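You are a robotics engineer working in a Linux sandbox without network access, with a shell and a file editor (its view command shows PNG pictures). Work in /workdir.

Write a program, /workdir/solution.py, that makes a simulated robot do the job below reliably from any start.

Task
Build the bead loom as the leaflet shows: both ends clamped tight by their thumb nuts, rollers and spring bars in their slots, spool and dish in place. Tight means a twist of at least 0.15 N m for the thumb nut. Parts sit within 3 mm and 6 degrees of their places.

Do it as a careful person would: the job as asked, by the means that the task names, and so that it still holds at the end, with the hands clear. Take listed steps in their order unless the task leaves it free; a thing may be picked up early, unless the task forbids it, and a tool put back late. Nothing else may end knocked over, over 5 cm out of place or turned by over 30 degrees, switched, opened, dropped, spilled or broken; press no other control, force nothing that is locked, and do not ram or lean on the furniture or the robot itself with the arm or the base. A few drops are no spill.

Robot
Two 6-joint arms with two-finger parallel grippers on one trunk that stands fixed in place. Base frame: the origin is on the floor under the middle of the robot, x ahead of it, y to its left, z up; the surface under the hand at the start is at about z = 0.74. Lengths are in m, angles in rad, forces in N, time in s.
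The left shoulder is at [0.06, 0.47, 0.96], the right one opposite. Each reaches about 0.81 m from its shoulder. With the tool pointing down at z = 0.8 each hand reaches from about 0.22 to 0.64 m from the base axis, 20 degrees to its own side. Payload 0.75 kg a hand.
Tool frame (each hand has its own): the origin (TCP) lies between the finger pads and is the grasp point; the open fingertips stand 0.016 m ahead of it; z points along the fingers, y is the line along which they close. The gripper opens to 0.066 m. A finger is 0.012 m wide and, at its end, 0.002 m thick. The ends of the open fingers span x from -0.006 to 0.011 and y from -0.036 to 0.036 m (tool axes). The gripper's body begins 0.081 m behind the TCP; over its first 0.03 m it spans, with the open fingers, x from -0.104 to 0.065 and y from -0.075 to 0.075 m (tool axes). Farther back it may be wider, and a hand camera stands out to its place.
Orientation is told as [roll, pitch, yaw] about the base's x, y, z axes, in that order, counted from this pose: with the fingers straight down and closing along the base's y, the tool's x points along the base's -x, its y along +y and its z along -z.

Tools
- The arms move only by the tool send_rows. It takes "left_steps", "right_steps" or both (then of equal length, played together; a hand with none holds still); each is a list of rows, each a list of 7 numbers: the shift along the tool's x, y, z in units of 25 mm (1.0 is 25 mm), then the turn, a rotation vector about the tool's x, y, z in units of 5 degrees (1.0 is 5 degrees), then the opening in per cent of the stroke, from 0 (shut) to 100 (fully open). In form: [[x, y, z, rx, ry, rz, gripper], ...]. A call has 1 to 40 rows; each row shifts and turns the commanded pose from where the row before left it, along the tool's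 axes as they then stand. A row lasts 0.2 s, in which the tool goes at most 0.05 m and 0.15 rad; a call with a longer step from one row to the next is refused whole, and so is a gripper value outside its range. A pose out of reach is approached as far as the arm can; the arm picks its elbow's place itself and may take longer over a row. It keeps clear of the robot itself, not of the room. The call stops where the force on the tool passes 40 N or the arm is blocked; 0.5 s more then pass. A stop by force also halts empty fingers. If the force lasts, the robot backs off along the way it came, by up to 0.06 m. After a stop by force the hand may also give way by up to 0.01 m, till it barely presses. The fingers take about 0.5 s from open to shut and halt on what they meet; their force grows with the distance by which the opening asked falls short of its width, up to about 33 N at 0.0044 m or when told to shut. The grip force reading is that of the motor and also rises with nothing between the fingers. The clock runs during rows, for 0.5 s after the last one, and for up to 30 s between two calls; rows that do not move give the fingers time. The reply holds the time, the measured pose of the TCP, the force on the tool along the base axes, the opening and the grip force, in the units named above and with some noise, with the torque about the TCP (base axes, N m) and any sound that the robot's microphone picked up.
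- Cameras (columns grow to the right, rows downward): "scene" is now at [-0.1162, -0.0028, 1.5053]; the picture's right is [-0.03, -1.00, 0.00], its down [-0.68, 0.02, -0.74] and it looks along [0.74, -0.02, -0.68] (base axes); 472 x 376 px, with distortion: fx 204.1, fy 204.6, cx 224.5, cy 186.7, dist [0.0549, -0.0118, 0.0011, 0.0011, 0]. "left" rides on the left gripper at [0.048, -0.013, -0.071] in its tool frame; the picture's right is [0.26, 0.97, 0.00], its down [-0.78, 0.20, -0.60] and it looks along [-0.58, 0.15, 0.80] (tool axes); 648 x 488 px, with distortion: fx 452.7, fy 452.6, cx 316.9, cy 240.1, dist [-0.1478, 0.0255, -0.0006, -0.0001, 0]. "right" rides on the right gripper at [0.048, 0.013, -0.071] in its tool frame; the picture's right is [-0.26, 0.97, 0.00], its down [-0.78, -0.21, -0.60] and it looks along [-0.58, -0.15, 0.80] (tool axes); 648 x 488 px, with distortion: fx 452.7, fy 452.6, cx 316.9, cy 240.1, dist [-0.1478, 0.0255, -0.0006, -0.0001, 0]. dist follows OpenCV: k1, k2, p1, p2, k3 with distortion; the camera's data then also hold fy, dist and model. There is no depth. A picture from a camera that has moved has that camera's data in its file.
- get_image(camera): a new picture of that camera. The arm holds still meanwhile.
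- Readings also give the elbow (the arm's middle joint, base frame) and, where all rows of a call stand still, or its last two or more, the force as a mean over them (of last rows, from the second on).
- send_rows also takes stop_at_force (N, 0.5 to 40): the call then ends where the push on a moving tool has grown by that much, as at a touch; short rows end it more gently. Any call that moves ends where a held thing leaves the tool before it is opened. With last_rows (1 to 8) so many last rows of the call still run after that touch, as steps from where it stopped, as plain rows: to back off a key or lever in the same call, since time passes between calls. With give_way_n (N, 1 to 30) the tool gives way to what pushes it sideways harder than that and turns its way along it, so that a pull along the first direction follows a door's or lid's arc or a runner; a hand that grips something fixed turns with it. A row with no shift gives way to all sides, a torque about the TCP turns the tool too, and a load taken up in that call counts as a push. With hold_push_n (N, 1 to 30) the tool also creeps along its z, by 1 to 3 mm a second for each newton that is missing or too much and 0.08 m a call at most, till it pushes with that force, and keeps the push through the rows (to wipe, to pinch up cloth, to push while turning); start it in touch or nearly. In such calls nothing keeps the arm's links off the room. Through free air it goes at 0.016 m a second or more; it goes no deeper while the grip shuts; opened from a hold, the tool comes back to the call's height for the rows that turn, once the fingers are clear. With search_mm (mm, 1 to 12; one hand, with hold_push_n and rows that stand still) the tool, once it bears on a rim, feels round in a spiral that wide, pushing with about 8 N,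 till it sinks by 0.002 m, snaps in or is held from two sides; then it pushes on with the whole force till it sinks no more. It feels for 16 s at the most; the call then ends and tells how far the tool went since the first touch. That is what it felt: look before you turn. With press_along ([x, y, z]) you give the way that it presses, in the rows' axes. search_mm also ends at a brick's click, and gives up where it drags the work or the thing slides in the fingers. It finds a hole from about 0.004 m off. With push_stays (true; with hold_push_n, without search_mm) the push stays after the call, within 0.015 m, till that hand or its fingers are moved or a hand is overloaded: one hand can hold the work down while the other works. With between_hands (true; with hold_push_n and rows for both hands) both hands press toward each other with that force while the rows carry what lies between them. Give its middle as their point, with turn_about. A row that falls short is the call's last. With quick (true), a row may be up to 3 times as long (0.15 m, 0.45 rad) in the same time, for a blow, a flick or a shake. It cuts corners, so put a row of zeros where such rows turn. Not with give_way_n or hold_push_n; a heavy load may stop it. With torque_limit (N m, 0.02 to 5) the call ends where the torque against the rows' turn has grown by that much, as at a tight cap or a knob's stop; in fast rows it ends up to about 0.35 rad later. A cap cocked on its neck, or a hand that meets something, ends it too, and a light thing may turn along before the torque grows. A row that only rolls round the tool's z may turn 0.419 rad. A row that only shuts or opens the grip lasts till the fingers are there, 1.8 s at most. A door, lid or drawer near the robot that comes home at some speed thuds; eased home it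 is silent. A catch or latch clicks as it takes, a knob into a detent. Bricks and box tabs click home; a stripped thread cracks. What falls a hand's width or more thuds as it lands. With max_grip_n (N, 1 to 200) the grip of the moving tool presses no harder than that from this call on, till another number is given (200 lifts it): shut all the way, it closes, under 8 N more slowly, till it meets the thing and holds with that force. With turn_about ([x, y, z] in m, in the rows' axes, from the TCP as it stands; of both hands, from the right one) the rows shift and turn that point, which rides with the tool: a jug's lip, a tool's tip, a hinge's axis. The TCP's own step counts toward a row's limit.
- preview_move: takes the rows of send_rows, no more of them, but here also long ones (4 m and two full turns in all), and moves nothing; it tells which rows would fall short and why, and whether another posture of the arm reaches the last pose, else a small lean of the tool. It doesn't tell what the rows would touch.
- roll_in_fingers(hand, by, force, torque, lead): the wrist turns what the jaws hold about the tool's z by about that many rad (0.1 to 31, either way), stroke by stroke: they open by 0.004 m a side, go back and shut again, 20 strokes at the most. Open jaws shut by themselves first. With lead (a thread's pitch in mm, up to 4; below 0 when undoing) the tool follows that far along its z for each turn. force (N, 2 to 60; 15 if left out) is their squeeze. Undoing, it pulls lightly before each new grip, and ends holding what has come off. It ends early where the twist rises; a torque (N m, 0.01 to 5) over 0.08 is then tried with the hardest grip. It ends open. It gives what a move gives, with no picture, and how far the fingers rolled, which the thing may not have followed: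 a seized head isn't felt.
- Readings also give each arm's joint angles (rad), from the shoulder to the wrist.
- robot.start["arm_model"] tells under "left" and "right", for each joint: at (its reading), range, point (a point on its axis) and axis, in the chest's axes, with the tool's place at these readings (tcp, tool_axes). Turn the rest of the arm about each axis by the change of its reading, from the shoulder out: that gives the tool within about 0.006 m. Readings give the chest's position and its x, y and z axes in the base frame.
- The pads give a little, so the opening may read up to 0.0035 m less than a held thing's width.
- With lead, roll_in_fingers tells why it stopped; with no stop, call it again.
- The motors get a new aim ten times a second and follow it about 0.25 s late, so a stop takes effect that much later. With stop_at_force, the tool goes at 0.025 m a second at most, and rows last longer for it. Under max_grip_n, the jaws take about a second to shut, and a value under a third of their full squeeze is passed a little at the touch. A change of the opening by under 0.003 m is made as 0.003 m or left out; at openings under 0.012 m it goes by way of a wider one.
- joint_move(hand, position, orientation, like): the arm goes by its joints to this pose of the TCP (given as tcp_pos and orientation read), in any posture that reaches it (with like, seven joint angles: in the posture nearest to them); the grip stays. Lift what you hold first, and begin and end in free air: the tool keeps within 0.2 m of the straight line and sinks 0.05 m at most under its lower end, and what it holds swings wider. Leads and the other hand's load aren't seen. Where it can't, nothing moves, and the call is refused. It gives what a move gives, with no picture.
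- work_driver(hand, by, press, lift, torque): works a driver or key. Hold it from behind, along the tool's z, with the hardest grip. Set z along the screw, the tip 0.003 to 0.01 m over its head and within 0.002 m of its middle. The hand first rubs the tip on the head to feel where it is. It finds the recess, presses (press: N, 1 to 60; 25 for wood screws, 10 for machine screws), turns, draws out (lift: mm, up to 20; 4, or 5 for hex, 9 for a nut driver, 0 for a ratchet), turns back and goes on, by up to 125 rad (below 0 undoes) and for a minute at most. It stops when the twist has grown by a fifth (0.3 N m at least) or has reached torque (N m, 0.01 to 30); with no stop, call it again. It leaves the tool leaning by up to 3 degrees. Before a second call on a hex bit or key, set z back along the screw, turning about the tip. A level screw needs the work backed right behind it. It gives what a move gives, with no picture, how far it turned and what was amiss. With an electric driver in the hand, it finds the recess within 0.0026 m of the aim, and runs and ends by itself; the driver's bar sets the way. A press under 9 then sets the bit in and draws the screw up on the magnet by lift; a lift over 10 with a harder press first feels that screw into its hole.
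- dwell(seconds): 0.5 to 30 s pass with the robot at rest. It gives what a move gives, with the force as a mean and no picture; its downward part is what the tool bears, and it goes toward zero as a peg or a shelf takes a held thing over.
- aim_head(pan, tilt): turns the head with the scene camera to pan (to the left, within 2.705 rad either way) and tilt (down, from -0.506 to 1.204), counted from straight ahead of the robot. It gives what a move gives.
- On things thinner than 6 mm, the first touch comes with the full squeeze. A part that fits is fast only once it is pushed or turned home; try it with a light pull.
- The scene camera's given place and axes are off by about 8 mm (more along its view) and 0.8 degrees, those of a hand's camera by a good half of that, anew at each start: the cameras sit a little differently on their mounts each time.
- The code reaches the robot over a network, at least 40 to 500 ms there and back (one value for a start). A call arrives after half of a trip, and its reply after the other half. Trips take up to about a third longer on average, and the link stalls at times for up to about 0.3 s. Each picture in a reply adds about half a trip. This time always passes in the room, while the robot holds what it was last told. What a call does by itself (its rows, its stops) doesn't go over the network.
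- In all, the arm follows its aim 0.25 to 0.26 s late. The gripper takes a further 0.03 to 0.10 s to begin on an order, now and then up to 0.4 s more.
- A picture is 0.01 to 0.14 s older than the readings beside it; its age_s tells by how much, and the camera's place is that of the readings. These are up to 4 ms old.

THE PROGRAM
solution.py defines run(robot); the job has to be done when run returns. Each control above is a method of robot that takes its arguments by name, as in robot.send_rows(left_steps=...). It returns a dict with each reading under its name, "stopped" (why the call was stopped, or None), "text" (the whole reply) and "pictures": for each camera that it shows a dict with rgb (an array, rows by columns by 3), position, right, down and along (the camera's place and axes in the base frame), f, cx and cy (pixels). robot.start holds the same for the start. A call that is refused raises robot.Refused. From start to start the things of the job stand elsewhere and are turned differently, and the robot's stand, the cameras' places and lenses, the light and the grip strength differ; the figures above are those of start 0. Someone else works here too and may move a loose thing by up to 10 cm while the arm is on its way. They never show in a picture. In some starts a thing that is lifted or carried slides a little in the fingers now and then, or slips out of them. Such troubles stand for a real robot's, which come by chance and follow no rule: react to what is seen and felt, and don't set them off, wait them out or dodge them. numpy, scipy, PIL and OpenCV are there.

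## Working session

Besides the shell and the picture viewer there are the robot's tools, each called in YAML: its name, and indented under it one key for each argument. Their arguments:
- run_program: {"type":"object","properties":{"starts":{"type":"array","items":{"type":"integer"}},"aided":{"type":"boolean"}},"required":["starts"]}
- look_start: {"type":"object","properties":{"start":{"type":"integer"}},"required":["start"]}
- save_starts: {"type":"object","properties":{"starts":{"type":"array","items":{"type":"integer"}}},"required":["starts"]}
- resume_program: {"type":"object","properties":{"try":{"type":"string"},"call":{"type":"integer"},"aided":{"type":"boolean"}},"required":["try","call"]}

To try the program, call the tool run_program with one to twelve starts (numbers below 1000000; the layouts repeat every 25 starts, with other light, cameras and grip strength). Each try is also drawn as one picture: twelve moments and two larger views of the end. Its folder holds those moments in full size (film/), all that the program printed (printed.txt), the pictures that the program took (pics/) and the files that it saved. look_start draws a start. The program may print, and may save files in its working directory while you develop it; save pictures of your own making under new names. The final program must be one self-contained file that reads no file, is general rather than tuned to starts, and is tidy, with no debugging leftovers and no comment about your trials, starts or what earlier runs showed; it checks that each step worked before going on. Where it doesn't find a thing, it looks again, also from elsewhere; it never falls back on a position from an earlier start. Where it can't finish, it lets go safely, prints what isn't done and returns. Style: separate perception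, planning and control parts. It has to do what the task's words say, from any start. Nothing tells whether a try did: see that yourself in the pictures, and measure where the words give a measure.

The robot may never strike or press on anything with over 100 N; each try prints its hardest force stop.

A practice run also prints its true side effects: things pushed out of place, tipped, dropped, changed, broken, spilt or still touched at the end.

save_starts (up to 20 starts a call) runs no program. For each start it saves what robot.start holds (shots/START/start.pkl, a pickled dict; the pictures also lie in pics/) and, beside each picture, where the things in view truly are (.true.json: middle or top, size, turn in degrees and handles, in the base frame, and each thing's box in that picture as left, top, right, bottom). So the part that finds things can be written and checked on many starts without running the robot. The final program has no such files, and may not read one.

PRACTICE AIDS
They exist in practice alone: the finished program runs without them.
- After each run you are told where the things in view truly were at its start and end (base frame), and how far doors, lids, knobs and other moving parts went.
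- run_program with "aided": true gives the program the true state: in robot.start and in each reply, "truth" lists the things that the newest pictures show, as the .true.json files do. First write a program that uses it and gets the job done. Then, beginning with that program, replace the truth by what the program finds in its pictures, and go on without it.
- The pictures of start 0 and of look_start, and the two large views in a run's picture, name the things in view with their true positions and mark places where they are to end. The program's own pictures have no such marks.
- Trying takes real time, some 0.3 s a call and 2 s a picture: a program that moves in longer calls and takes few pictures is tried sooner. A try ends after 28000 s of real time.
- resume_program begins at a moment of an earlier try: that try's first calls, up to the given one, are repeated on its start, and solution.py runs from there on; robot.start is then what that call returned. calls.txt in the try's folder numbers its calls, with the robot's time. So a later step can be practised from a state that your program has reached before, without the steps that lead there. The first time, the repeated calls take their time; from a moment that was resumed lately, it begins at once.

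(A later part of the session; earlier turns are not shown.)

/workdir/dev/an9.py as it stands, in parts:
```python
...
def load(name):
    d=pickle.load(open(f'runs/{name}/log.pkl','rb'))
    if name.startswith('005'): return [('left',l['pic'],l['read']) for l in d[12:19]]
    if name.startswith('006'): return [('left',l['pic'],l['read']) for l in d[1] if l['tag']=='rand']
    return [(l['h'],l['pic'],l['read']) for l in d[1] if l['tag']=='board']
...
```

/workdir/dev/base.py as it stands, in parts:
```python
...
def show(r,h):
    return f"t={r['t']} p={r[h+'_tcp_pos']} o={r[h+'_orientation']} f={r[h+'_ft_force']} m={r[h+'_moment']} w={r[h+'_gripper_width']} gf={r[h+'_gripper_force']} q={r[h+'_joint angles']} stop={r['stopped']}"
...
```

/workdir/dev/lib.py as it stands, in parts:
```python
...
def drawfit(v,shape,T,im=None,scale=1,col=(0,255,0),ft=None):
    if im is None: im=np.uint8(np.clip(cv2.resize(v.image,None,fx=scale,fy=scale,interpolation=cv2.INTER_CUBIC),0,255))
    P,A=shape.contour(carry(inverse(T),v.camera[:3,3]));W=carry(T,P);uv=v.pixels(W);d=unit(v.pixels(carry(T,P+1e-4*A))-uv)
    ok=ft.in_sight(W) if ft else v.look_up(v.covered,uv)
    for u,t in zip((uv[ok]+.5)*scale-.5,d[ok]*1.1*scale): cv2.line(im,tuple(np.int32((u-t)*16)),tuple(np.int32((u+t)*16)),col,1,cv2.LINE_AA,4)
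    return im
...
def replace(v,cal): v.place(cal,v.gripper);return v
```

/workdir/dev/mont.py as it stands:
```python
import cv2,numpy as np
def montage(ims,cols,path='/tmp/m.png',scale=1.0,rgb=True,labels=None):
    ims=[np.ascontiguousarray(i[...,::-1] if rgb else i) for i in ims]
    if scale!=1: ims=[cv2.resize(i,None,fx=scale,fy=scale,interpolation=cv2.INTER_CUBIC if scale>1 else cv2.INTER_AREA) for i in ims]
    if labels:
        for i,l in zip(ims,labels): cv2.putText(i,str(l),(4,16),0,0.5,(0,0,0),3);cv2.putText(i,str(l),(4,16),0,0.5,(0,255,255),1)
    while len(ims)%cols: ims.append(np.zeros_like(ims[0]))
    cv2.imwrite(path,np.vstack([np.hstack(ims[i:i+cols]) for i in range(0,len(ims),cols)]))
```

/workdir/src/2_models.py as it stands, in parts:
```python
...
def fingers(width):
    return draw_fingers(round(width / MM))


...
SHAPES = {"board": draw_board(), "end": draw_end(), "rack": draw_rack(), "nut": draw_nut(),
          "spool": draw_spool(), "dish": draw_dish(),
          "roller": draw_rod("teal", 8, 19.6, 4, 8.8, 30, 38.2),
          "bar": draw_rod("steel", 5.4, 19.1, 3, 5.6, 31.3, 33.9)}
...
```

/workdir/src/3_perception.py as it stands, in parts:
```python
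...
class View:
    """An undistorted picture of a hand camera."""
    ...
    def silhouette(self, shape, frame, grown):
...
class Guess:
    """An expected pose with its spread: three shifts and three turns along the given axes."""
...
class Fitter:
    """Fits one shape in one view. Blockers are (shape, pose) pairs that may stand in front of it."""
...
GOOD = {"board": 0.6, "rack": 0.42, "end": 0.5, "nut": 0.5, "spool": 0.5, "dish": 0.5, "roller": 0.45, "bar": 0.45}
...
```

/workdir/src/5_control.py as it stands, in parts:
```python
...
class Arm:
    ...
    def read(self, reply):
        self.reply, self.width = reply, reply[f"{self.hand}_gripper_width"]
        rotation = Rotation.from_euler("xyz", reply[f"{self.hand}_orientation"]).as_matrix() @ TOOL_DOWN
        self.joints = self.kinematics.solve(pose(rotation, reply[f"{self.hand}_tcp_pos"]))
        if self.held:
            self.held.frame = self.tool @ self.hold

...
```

```bash
cd /workdir; cat runs/010_start2/log.txt | cut -c1-170
cat > dev/show.py <<'EOF'
"""show.py TRY [picture numbers]: overlays of the fits"""
from lib import *
def getview(d,no,e=None):
    f=glob.glob(f'{d}/pics/{no:03d}_*.png')[0];p=json.load(open(f[:-4]+'.json'));p['rgb']=cv2.imread(f)[...,::-1].copy();v=View(p)
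    if e: v.hand=e['hand'];v.joints=e['joints'];v.tool=e['tool'];v.camera=e['camera'];v.gripper=fingers(e['width']);v.tint=e['tint'];v.clear=v.covered&~v.silhouette(v.gripper,v.tool,4)
    return v
def fitter_of(v,e): return Fitter(v,SHAPES[e['kind']],[(SHAPES[k],T) for k,T in e['blockers']],e['held'])
def guess_of(e): return Guess(e['guess'],e['spread'][:3],e['spread'][3:],e['axes'][:3,:3])
def loadrun(t):
    d=glob.glob(f'/workdir/runs/{t}*')[0];return d,pickle.load(open(d+'/log.pkl','rb'))[0]
if __name__=='__main__':
    d,L=loadrun(sys.argv[1]);F=[e for e in L if e['tag']=='fit'];args=sys.argv[2:];sc=1
    if args and args[0].startswith('x'): sc=float(args.pop(0)[1:])
    nos=list(map(int,args)) or sorted({e['no'] for e in F});ims=[];lab=[]
    for no in nos:
        E=[e for e in F if e['no']==no];v=getview(d,no,E[0] if E else None);im=np.uint8(np.clip(cv2.resize(v.image,None,fx=sc,fy=sc,interpolation=cv2.INTER_CUBIC),0,255))
        for e in sorted(E,key=lambda e:e['merit']):
            if e['merit']>.4 or e['merit']==max(x['merit'] for x in E if x['kind']==e['kind']):
                v.camera=e['camera'];drawfit(v,SHAPES[e['kind']],e['frame'],im,sc,(0,255,0) if e['merit']>GOOD[e['kind']] else (255,0,0),fitter_of(v,e))
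        ims.append(im);lab.append(no)
    n=len(ims);cols=1 if n==1 else 2 if n<=4 else 3 if n<=9 else 4 if n<=16 else 5
    montage(ims,cols,labels=lab,scale=min(1,2100/(cols*ims[0].shape[1])))
EOF
python dev/show.py 010
```

```text
1 1s joint_move {'hand': 'left'} stopped: None 
2 3s   go l [ 322.   378.3 1001.4] err [ 2.   -1.7   1.4   0.11 -0.03  0.06] F [5.8, -2.6, 2.3] w65.9
3 4s joint_move {'hand': 'right'} stopped: None 
4 7s   go r [ 320.5 -380.4 1000.3] err [ 0.5  -0.4   0.3  -0.06 -0.2   0.11] F [6.3, 2.4, 1.9] w65.9
5 10s   go l [ 362.6   93.8 1031.6] err [ 1.23 -1.62  0.86  0.04  0.11 -0.17] F [-6.4, 5.7, -3.4] w65.9
6 10s   fit 6 board  m0.90 e0.90 p0.80 s0.89 [-12.62  -4.36  -2.7    2.3   -1.85 -25.05]
6 10s   fit 6 board  m0.79 e0.79 p0.74 s0.89 [-0.08  0.07  0.08  0.14 -0.07  0.01]
7 13s   go l [ 394.5  133.7 1009.5] err [ 1.73  1.55 -0.87  0.18 -0.19  0.18] F [8.7, -6.9, 1.0] w65.9
8 13s   fit 8 board  m0.93 e0.93 p0.73 s0.80 [-4.87  2.38 -2.67  2.25 -2.17 -0.17]
8 13s   cal [0.1]
9 18s   go l [404.65  46.62 934.35] err [-1.73  0.05 -0.2   0.12  0.37 -0.28] F [-4.1, 7.9, -0.3] w65.9
10 18s   fit 10 board  m0.80 e0.80 p0.82 s0.86 [-0.83  5.33 -3.    0.49  1.    0.44]
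10 18s   cal [1.6 0.9]
11 21s   go l [359.99 135.15 934.27] err [ 1.34  0.66 -0.36  0.04  0.34  0.37] F [4.6, -7.2, -1.1] w65.9
12 21s   fit 12 board  m0.92 e0.92 p0.72 s0.90 [ 0.36 -1.01  0.03  0.13 -0.13  0.09]
12 21s   cal [1.4 2.2 1.4]
13 30s   go l [417.71  76.6  907.37] err [-2.01  0.49 -1.01 -0.01 -0.27 -0.34] F [-5.1, 4.5, 2.3] w65.9
14 30s   fit 14 board  m0.90 e0.90 p0.71 s0.73 [ 0.13  0.21  0.61 -0.24  0.14 -0.02]
14 30s   cal [1.5 1.9 2.4 1.4]
15 32s   go l [371.58  -0.78 958.71] err [-2.92 -2.47 -0.27 -0.61 -0.09  0.32] F [-4.6, 9.0, -1.7] w65.9
16 32s   fit 16 board  m0.92 e0.92 p0.84 s0.83 [ 0.24 -0.01  0.46 -0.25  0.23  0.  ]
16 32s   cal [1.8 1.9 2.6 0.9 2.1]
17 36s   go l [435.62 184.75 973.17] err [-1.09  3.17 -2.29  0.55 -0.12  0.37] F [8.8, -5.8, -0.5] w65.9
18 36s   fit 18 end  m0.78 e0.78 p0.83 s1.00 [ -6.27   2.96   0.44   0.1    0.09 -35.04]
18 36s   fit 18 end  m0.35 e0.35 p0.74 s1.00 [ 0.14 -0.19  0.58  1.14 -1.27 -0.37]
18 36s   fit 18 dish  m0.11 e0.12 p0.56 s1.00 [ 0.77  0.49 -0.03 -0.22 -0.05  0.  ]
18 36s   fit 18 dish  m0.18 e0.28 p0.33 s1.00 [10.42  3.92 -1.67 -0.66  1.47  0.  ]
19 40s   go l [545.94 191.97 985.51] err [-0.5   4.08 -0.51  0.19 -0.16  0.13] F [-4.8, 3.1, 0.6] w65.9
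20 40s   fit 20 rack  m0.74 e0.74 p0.65 s1.00 [ -0.51  17.26   1.89   0.13  -0.21 -93.9 ]
20 40s   fit 20 rack  m0.74 e0.74 p0.66 s1.00 [ -5.1  -59.18   1.8   -0.18  -0.17  86.11]
20 40s   fit 20 dish  m0.25 e0.25 p0.98 s0.76 [-13.1   10.16   0.46   0.48  -0.09   0.  ]
20 40s   fit 20 dish  m0.11 e0.14 p0.46 s0.61 [ 1.58  3.87  0.18 -0.05  0.05 -0.  ]
20 40s   fit 20 roller  m0.61 e0.84 p0.40 s0.84 [-0.51  1.03 -0.03 -0.01 -0.13 -0.51]
20 40s   fit 20 roller  m0.08 e0.38 p0.00 s0.89 [-0.14 -2.6  -0.21  0.    0.03  0.4 ]
20 40s   fit 20 bar  m0.58 e0.58 p0.78 s0.90 [-0.09  0.5  -0.09  0.    0.05  0.26]
20 40s   fit 20 roller  m0.80 e0.91 p0.53 s0.84 [-0.18  1.09 -0.01 -0.01 -0.16 -0.09]
20 40s   fit 20 bar  m0.56 e0.56 p0.82 s0.95 [-0.02  0.51 -0.13  0.    0.06  2.01]
21 45s   go l [591.52 330.14 983.88] err [-2.3  -0.16 -2.14  0.18  0.41 -0.13] F [5.1, -0.1, -2.6] w65.9
22 45s   fit 22 dish  m0.08 e0.08 p0.99 s1.00 [-12.97  32.65   1.09  -0.17  -0.09  -0.  ]
22 45s   fit 22 dish  m0.07 e0.07 p0.98 s1.00 [ 30.28 -16.1    1.     0.04   0.14   0.  ]
23 49s   go l [364.81 288.1  898.56] err [ 1.45 -0.27  0.81 -0.08 -0.49 -0.62] F [6.6, -1.8, -2.8] w65.9
24 49s   fit 24 end  m0.89 e0.89 p0.85 s1.00 [-0.27  0.07 -0.31  0.2  -0.09  0.01]
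24 49s   cal [1.5 1.9 2.6 1.1 2.3 1. ]
25 53s   go l [341.56 237.57 871.38] err [ 1.43  0.03  3.06 -0.25 -0.05  0.36] F [2.8, -3.1, -1.7] w65.9
26 53s   fit 26 end  m0.80 e0.80 p0.90 s1.00 [ 0.62 -0.29  0.11  0.02 -0.19  0.  ]
26 53s   cal [1.5 1.9 2.5 1.4 2.5 1.  1.3]
27 56s   go l [607.18 325.81 882.06] err [-0.66  4.33  0.33  0.26  0.1   0.45] F [-10.0, 0.5, 0.1] w65.9
28 56s   fit 28 rack  m0.85 e0.85 p0.83 s0.76 [ 0.24  0.49 -1.17  0.03 -0.15  0.03]
28 56s   cal [1.4 2.  2.5 1.4 2.5 1.  1.3 0.7]
29 65s   go l [593.51 317.   851.27] err [ 2.84  1.41  0.37  0.22 -0.46  0.37] F [-9.5, 2.5, 1.2] w65.9
30 65s   fit 30 rack  m0.82 e0.82 p0.80 s0.70 [-0.38  0.05  0.11  0.04  0.1   0.01]
30 65s   cal [1.4 2.  2.6 1.4 2.5 0.9 1.2 0.7 1. ]
30 65s   fit 18 dish  m0.12 e0.12 p0.57 s1.00 [-2.39 -0.52 -0.06 -0.07 -0.02 -0.  ]
30 65s   fit 20 dish  m0.23 e0.23 p0.98 s0.77 [-12.71  10.11   0.1    0.08   0.01  -0.  ]
30 65s   fit 20 dish  m0.11 e0.14 p0.48 s0.63 [ 1.95  2.86  0.06 -0.03  0.02 -0.  ]
30 65s   fit 22 dish  m0.07 e0.07 p0.99 s1.00 [ 4.16 32.11  0.28 -0.03  0.02  0.  ]
30 65s   fit 22 dish  m0.06 e0.06 p0.97 s1.00 [31.53  2.59  0.29 -0.    0.03 -0.  ]
31 70s   go l [317.68 380.7  998.7 ] err [-2.32  0.7  -1.3  -0.21  0.15  0.09] F [6.0, -1.9, 1.1] w65.9
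32 74s   go r [ 380.8  -62.2 1008.8] err [-0.23  0.77 -0.38 -0.1   0.09  0.23] F [-7.5, -7.8, -3.5] w65.9
33 74s   fit 33 board  m0.90 e0.90 p0.87 s0.81 [ 1.78 17.48  6.13  2.05  0.96 -0.48]
33 74s   cal [1.4 2.1 2.6 1.4 2.5 0.9 1.2 0.7 1.  0.1]
34 80s   go r [433.26 -13.97 945.62] err [ 0.36  0.67  1.55  0.56  0.38 -0.31] F [-2.2, -3.9, 2.1] w65.9
35 80s   fit 35 board  m0.91 e0.91 p0.85 s0.92 [ 0.65  0.59  1.44 -0.04  0.46 -0.1 ]
35 80s   cal [1.4 2.  2.6 1.4 2.5 0.9 1.2 0.7 1.  1.4 0.8]
36 83s   go r [381.78  -5.45 941.61] err [ 0.02  0.72 -2.53 -0.06  0.26 -0.32] F [4.9, 9.7, -0.5] w65.9
37 83s   fit 37 board  m0.96 e0.96 p0.84 s0.62 [0.7  1.97 0.63 0.18 0.02 0.07]
37 83s   cal [1.4 2.  2.6 1.4 2.5 1.  1.2 0.7 1.  1.7 1.2 1.4]
38 86s   go r [484.87 -29.25 896.73] err [ 1.56 -5.11 -3.05 -0.18  0.11  0.02] F [-9.5, -9.0, -1.3] w65.9
39 86s   fit 39 board  m0.93 e0.93 p0.86 s0.77 [-0.53 -1.85 -1.22 -0.15 -0.09 -0.04]
39 86s   cal [1.4 2.1 2.6 1.4 2.5 0.9 1.2 0.7 1.  1.4 1.9 1.8 1.2]
40 96s   go r [396.46   3.08 966.09] err [-1.49 -0.24 -2.22 -0.35  0.19 -0.24] F [6.6, 9.8, -0.6] w65.9
41 96s   fit 41 board  m0.91 e0.91 p0.81 s0.83 [ 0.07  0.11  0.02  0.04 -0.21 -0.08]
41 96s   cal [1.4 2.1 2.6 1.4 2.5 0.9 1.2 0.7 1.  1.2 1.9 2.  1.1 1.3]
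42 100s   go r [ 436.14 -242.56  993.02] err [-1.49  1.69 -1.09  0.16  0.08 -0.2 ] F [8.2, 4.0, 0.0] w65.9
43 100s   fit 43 end  m0.57 e0.78 p0.84 s0.15 [-7.08 41.2  -2.87  4.11  0.18 92.37]
43 100s   fit 43 end  m0.19 e0.19 p0.58 s0.52 [-0.15 -2.24  0.71  1.13 -0.44 -0.48]
43 100s   fit 43 nut  m0.89 e0.89 p0.62 s1.00 [ 1.01 -0.74 -5.3   0.85  1.49 -0.  ]
44 103s   go r [ 526.91 -181.94  981.46] err [ 0.56 -0.42 -3.04 -0.41  0.24 -0.04] F [-7.5, -3.9, -1.3] w65.9
45 103s   fit 45 spool  m0.96 e0.96 p0.69 s1.00 [12.25 -0.45 -2.03 -0.12 -0.64 -0.  ]
45 103s   fit 45 dish  m0.07 e0.08 p0.56 s0.48 [-11.17   9.1   -0.06  -0.2    0.21  -0.  ]
45 103s   fit 45 dish  m0.94 e0.94 p0.71 s1.00 [-2.76  4.18 -0.15 -0.12 -0.4  -0.  ]
45 103s   fit 45 nut  m0.68 e0.80 p0.50 s1.00 [ 0.37  0.2  -5.66  0.16  0.18 -0.  ]
46 106s   go r [ 576.44 -320.68  985.02] err [-0.68 -3.24  0.52 -0.11 -0.39  0.33] F [10.8, 2.6, 0.6] w65.9
48 110s   go r [ 367.33 -165.08  899.36] err [ 1.9   3.73  2.95  0.17 -0.3   0.11] F [7.7, 4.1, -2.7] w65.9
49 110s   fit 49 end  m0.08 e0.12 p0.35 s1.00 [  1.34 -10.5   -0.14   0.27  -1.15   0.66]
50 112s   go r [ 372.22 -161.54  869.81] err [ 2.07  1.44  2.46  0.36 -0.34 -0.27] F [1.1, 0.1, 3.7] w65.9
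51 112s   fit 51 end  m0.08 e0.12 p0.36 s1.00 [  1.13 -11.7   -0.27   0.3   -0.13   0.76]
51 112s CHECKPOINT
51 112s left [ 0.58  0.05  0.15 -2.41 -0.35 -2.06  0.67  0.42  1.04 -0.18 -0.11  0.15  0.04 -0.06  0.17  0.07 -0.04]
51 112s right [ 0.3  -0.19  0.57 -2.    0.3  -0.23 -0.67 -0.42 -1.16 -0.13 -0.24 -0.37  0.2  -0.18 -0.04  0.13 -0.12]
51 112s ['board[451.7  43.3 740. ]', 'end[373. 248. 740.]', 'rack[597.6 288.6 740. ]', 'roller[601.  346.1 757.8]', 'bar[598.8 307.7 756.8]', 'roller[596.1 270.4 757.9]',
51 112s CARRY_OUT left end[373. 248. 740.]->end[357.4  82.2 760. ] cost 0.3 lean 0
51 112s TAKE left end[373. 248. 740.] 
52 116s   go r [ 319.67 -378.08  999.11] err [-0.33  1.92 -0.89 -0.05  0.18  0.4 ] F [1.0, 0.7, -4.1] w65.9
53 118s   go l [346.84 250.59 881.11] err [ 5.5  -3.48  1.38 -0.31 -0.57  0.14] F [-4.8, 3.3, 0.8] w65.9
54 118s   fit 54 end  m0.81 e0.81 p0.74 s0.91 [ 2.82  3.04  0.14 -0.2   0.04  0.43]
55 120s   go l [390.07 240.15 843.54] err [ 1.53 -2.15 -0.43 -0.29 -0.39 -0.02] F [-5.2, 2.8, 1.6] w65.9
56 122s   go l [387.88 241.28 826.46] err [-0.66 -1.02 -0.5  -0.05  0.    0.  ] F [0.2, -1.3, 2.9] w65.9
57 123s   go l [387.84 240.98 786.85] err [-0.7  -1.31  1.71 -0.07  0.16 -0.1 ] F [0.0, 0.7, 2.2] w65.9
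58 124s   go l [387.13 242.41 781.83] err [-1.41  0.12  0.69  0.29  0.32 -0.2 ] F [-1.9, 0.8, 3.7] w65.9
59 126s   go l [389.25 241.71 780.71] err [ 0.71 -0.58 -0.43  0.23 -0.35 -0.18] F [0.5, 0.1, 3.1] w65.9
60 127s   grip 0.0 -> 56.9 33.3 [389.46 241.62 780.51]
60 127s LIFT left end[375.9 251.  740.1]
61 129s   go l [391.71 243.07 810.36] err [ 2.26  1.45 -0.15 -0.08  0.12  0.14] F [0.4, 0.0, -5.8] w56.9
61 129s BRING left end[357.4  82.2 760. ]
62 134s   go l [340.08  88.15 871.72] err [-2.01 -0.31 -0.85  0.14  0.03  0.44] F [-4.6, 7.7, -0.5] w56.9
63 134s   fit 63 end held m0.70 e0.70 p0.90 s0.88 [ 0.2  -0.34 -0.49  0.38  0.16 -0.38]
63 134s   fit 63 board  m0.02 e0.07 p0.06 s0.42 [ 0.4  -0.17  0.08 -0.   -0.01 -0.1 ]
63 134s   fit 63 board  m0.02 e0.07 p0.06 s0.42 [ 2.32 -0.39 -0.09  0.03 -0.13  0.06]
63 134s Traceback (most recent call last):
  File "solution.py", line 1618, in run
    b.carry_out(b.next_move('end'));checkpoint(b)
    ~~~~~~~~~~~^^^^^^^^^^^^^^^^^^^^
  File "solution.py", line 1567, in g
    r=f(self,*a,**k)
  File "solution.py", line 1529, in carry_out
    stance = self.bring(arm, seat)
  File "solution.py", line 1567, in g
    r=f(self,*a,**k)
  File "solution.py", line 1485, in bring
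    self.refit(view, seat.host)
    ~~~~~~~~~~^^^^^^^^^^^^^^^^^
  File "solution.py", line 1424, in refit
    raise Setback(f"the {thing.kind} isn't where it was")
<run_path>.Setback: the board isn't where it was
Traceback (most recent call last):
  File "/workdir/dev/show.py", line 16, in <module>
    E=[e for e in F if e['no']==no];v=getview(d,no,E[0] if E else None);im=np.uint8(np.clip(cv2.resize(v.image,None,fx=sc,fy=sc,interpolation=cv2.INTER_CUBIC),0,255))
                                      ~~~~~~~^^^^^^^^^^^^^^^^^^^^^^^^^^
  File "/workdir/dev/show.py", line 4, in getview
    f=glob.glob(f'{d}/pics/{no:03d}_*.png')[0];p=json.load(open(f[:-4]+'.json'));p['rgb']=cv2.imread(f)[...,::-1].copy();v=View(p)
      ~~~~~~~~~~~~~~~~~~~~~~~~~~~~~~~~~~~~~^^^
IndexError: list index out of range
```

View /tmp/m.png

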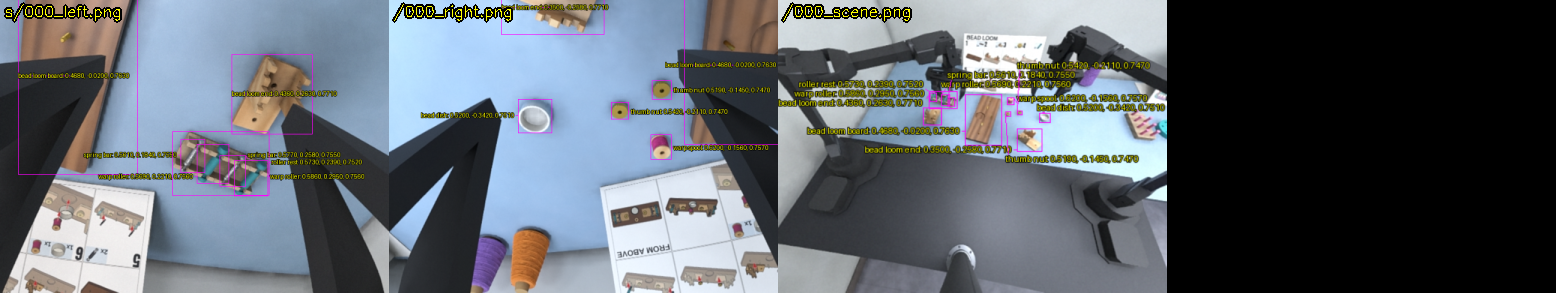

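```bash
cd /workdir; ls runs/010_start2/pics | grep png | tr '\n' ' '; cat runs/010_start2/calls.txt | head -12; wc -l src/*
```

```text
000_left.png 000_right.png 000_scene.png 007_left.png 010_left.png 012_left.png 015_left.png 018_left.png 020_left.png 023_left.png 025_left.png 028_left.png 030_left.png 033_left.png 035_left.png 038_left.png 042_right.png 045_right.png 047_right.png 050_right.png 053_right.png 055_right.png 058_right.png 060_right.png 063_right.png 065_right.png 069_left.png 080_left.png 1 1.0 s joint_move
2 3.3 s send_rows
3 4.4 s joint_move
4 7.1 s send_rows
5 10.2 s send_rows
6 10.6 s get_image
7 12.7 s send_rows
8 13.1 s get_image
9 17.6 s send_rows
10 17.9 s get_image
11 20.9 s send_rows
12 21.3 s get_image
  138 src/1_geometry.py
  299 src/2_models.py
  491 src/3_perception.py
  271 src/4_planning.py
  137 src/5_control.py
  205 src/6_task.py
 1541 total
```

```bash
cd /workdir; python - <<'EOF'
p='dev/show.py';s=open(p).read()
s=s.replace("""    f=glob.glob(f'{d}/pics/{no:03d}_*.png')[0];""","""    calls=[int(l.split()[0]) for l in open(d+'/calls.txt') if 'get_image' in l];fs=[f for f in sorted(glob.glob(f'{d}/pics/*.png'),key=lambda f:int(f.split('/')[-1].split('_')[0])) if '/000_' not in f]
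    f=fs[calls.index(no)-len(calls)];""")
open(p,'w').write(s)
EOF
python dev/show.py 010 43 49 54 63 20 33
```

```text
(no output)
```

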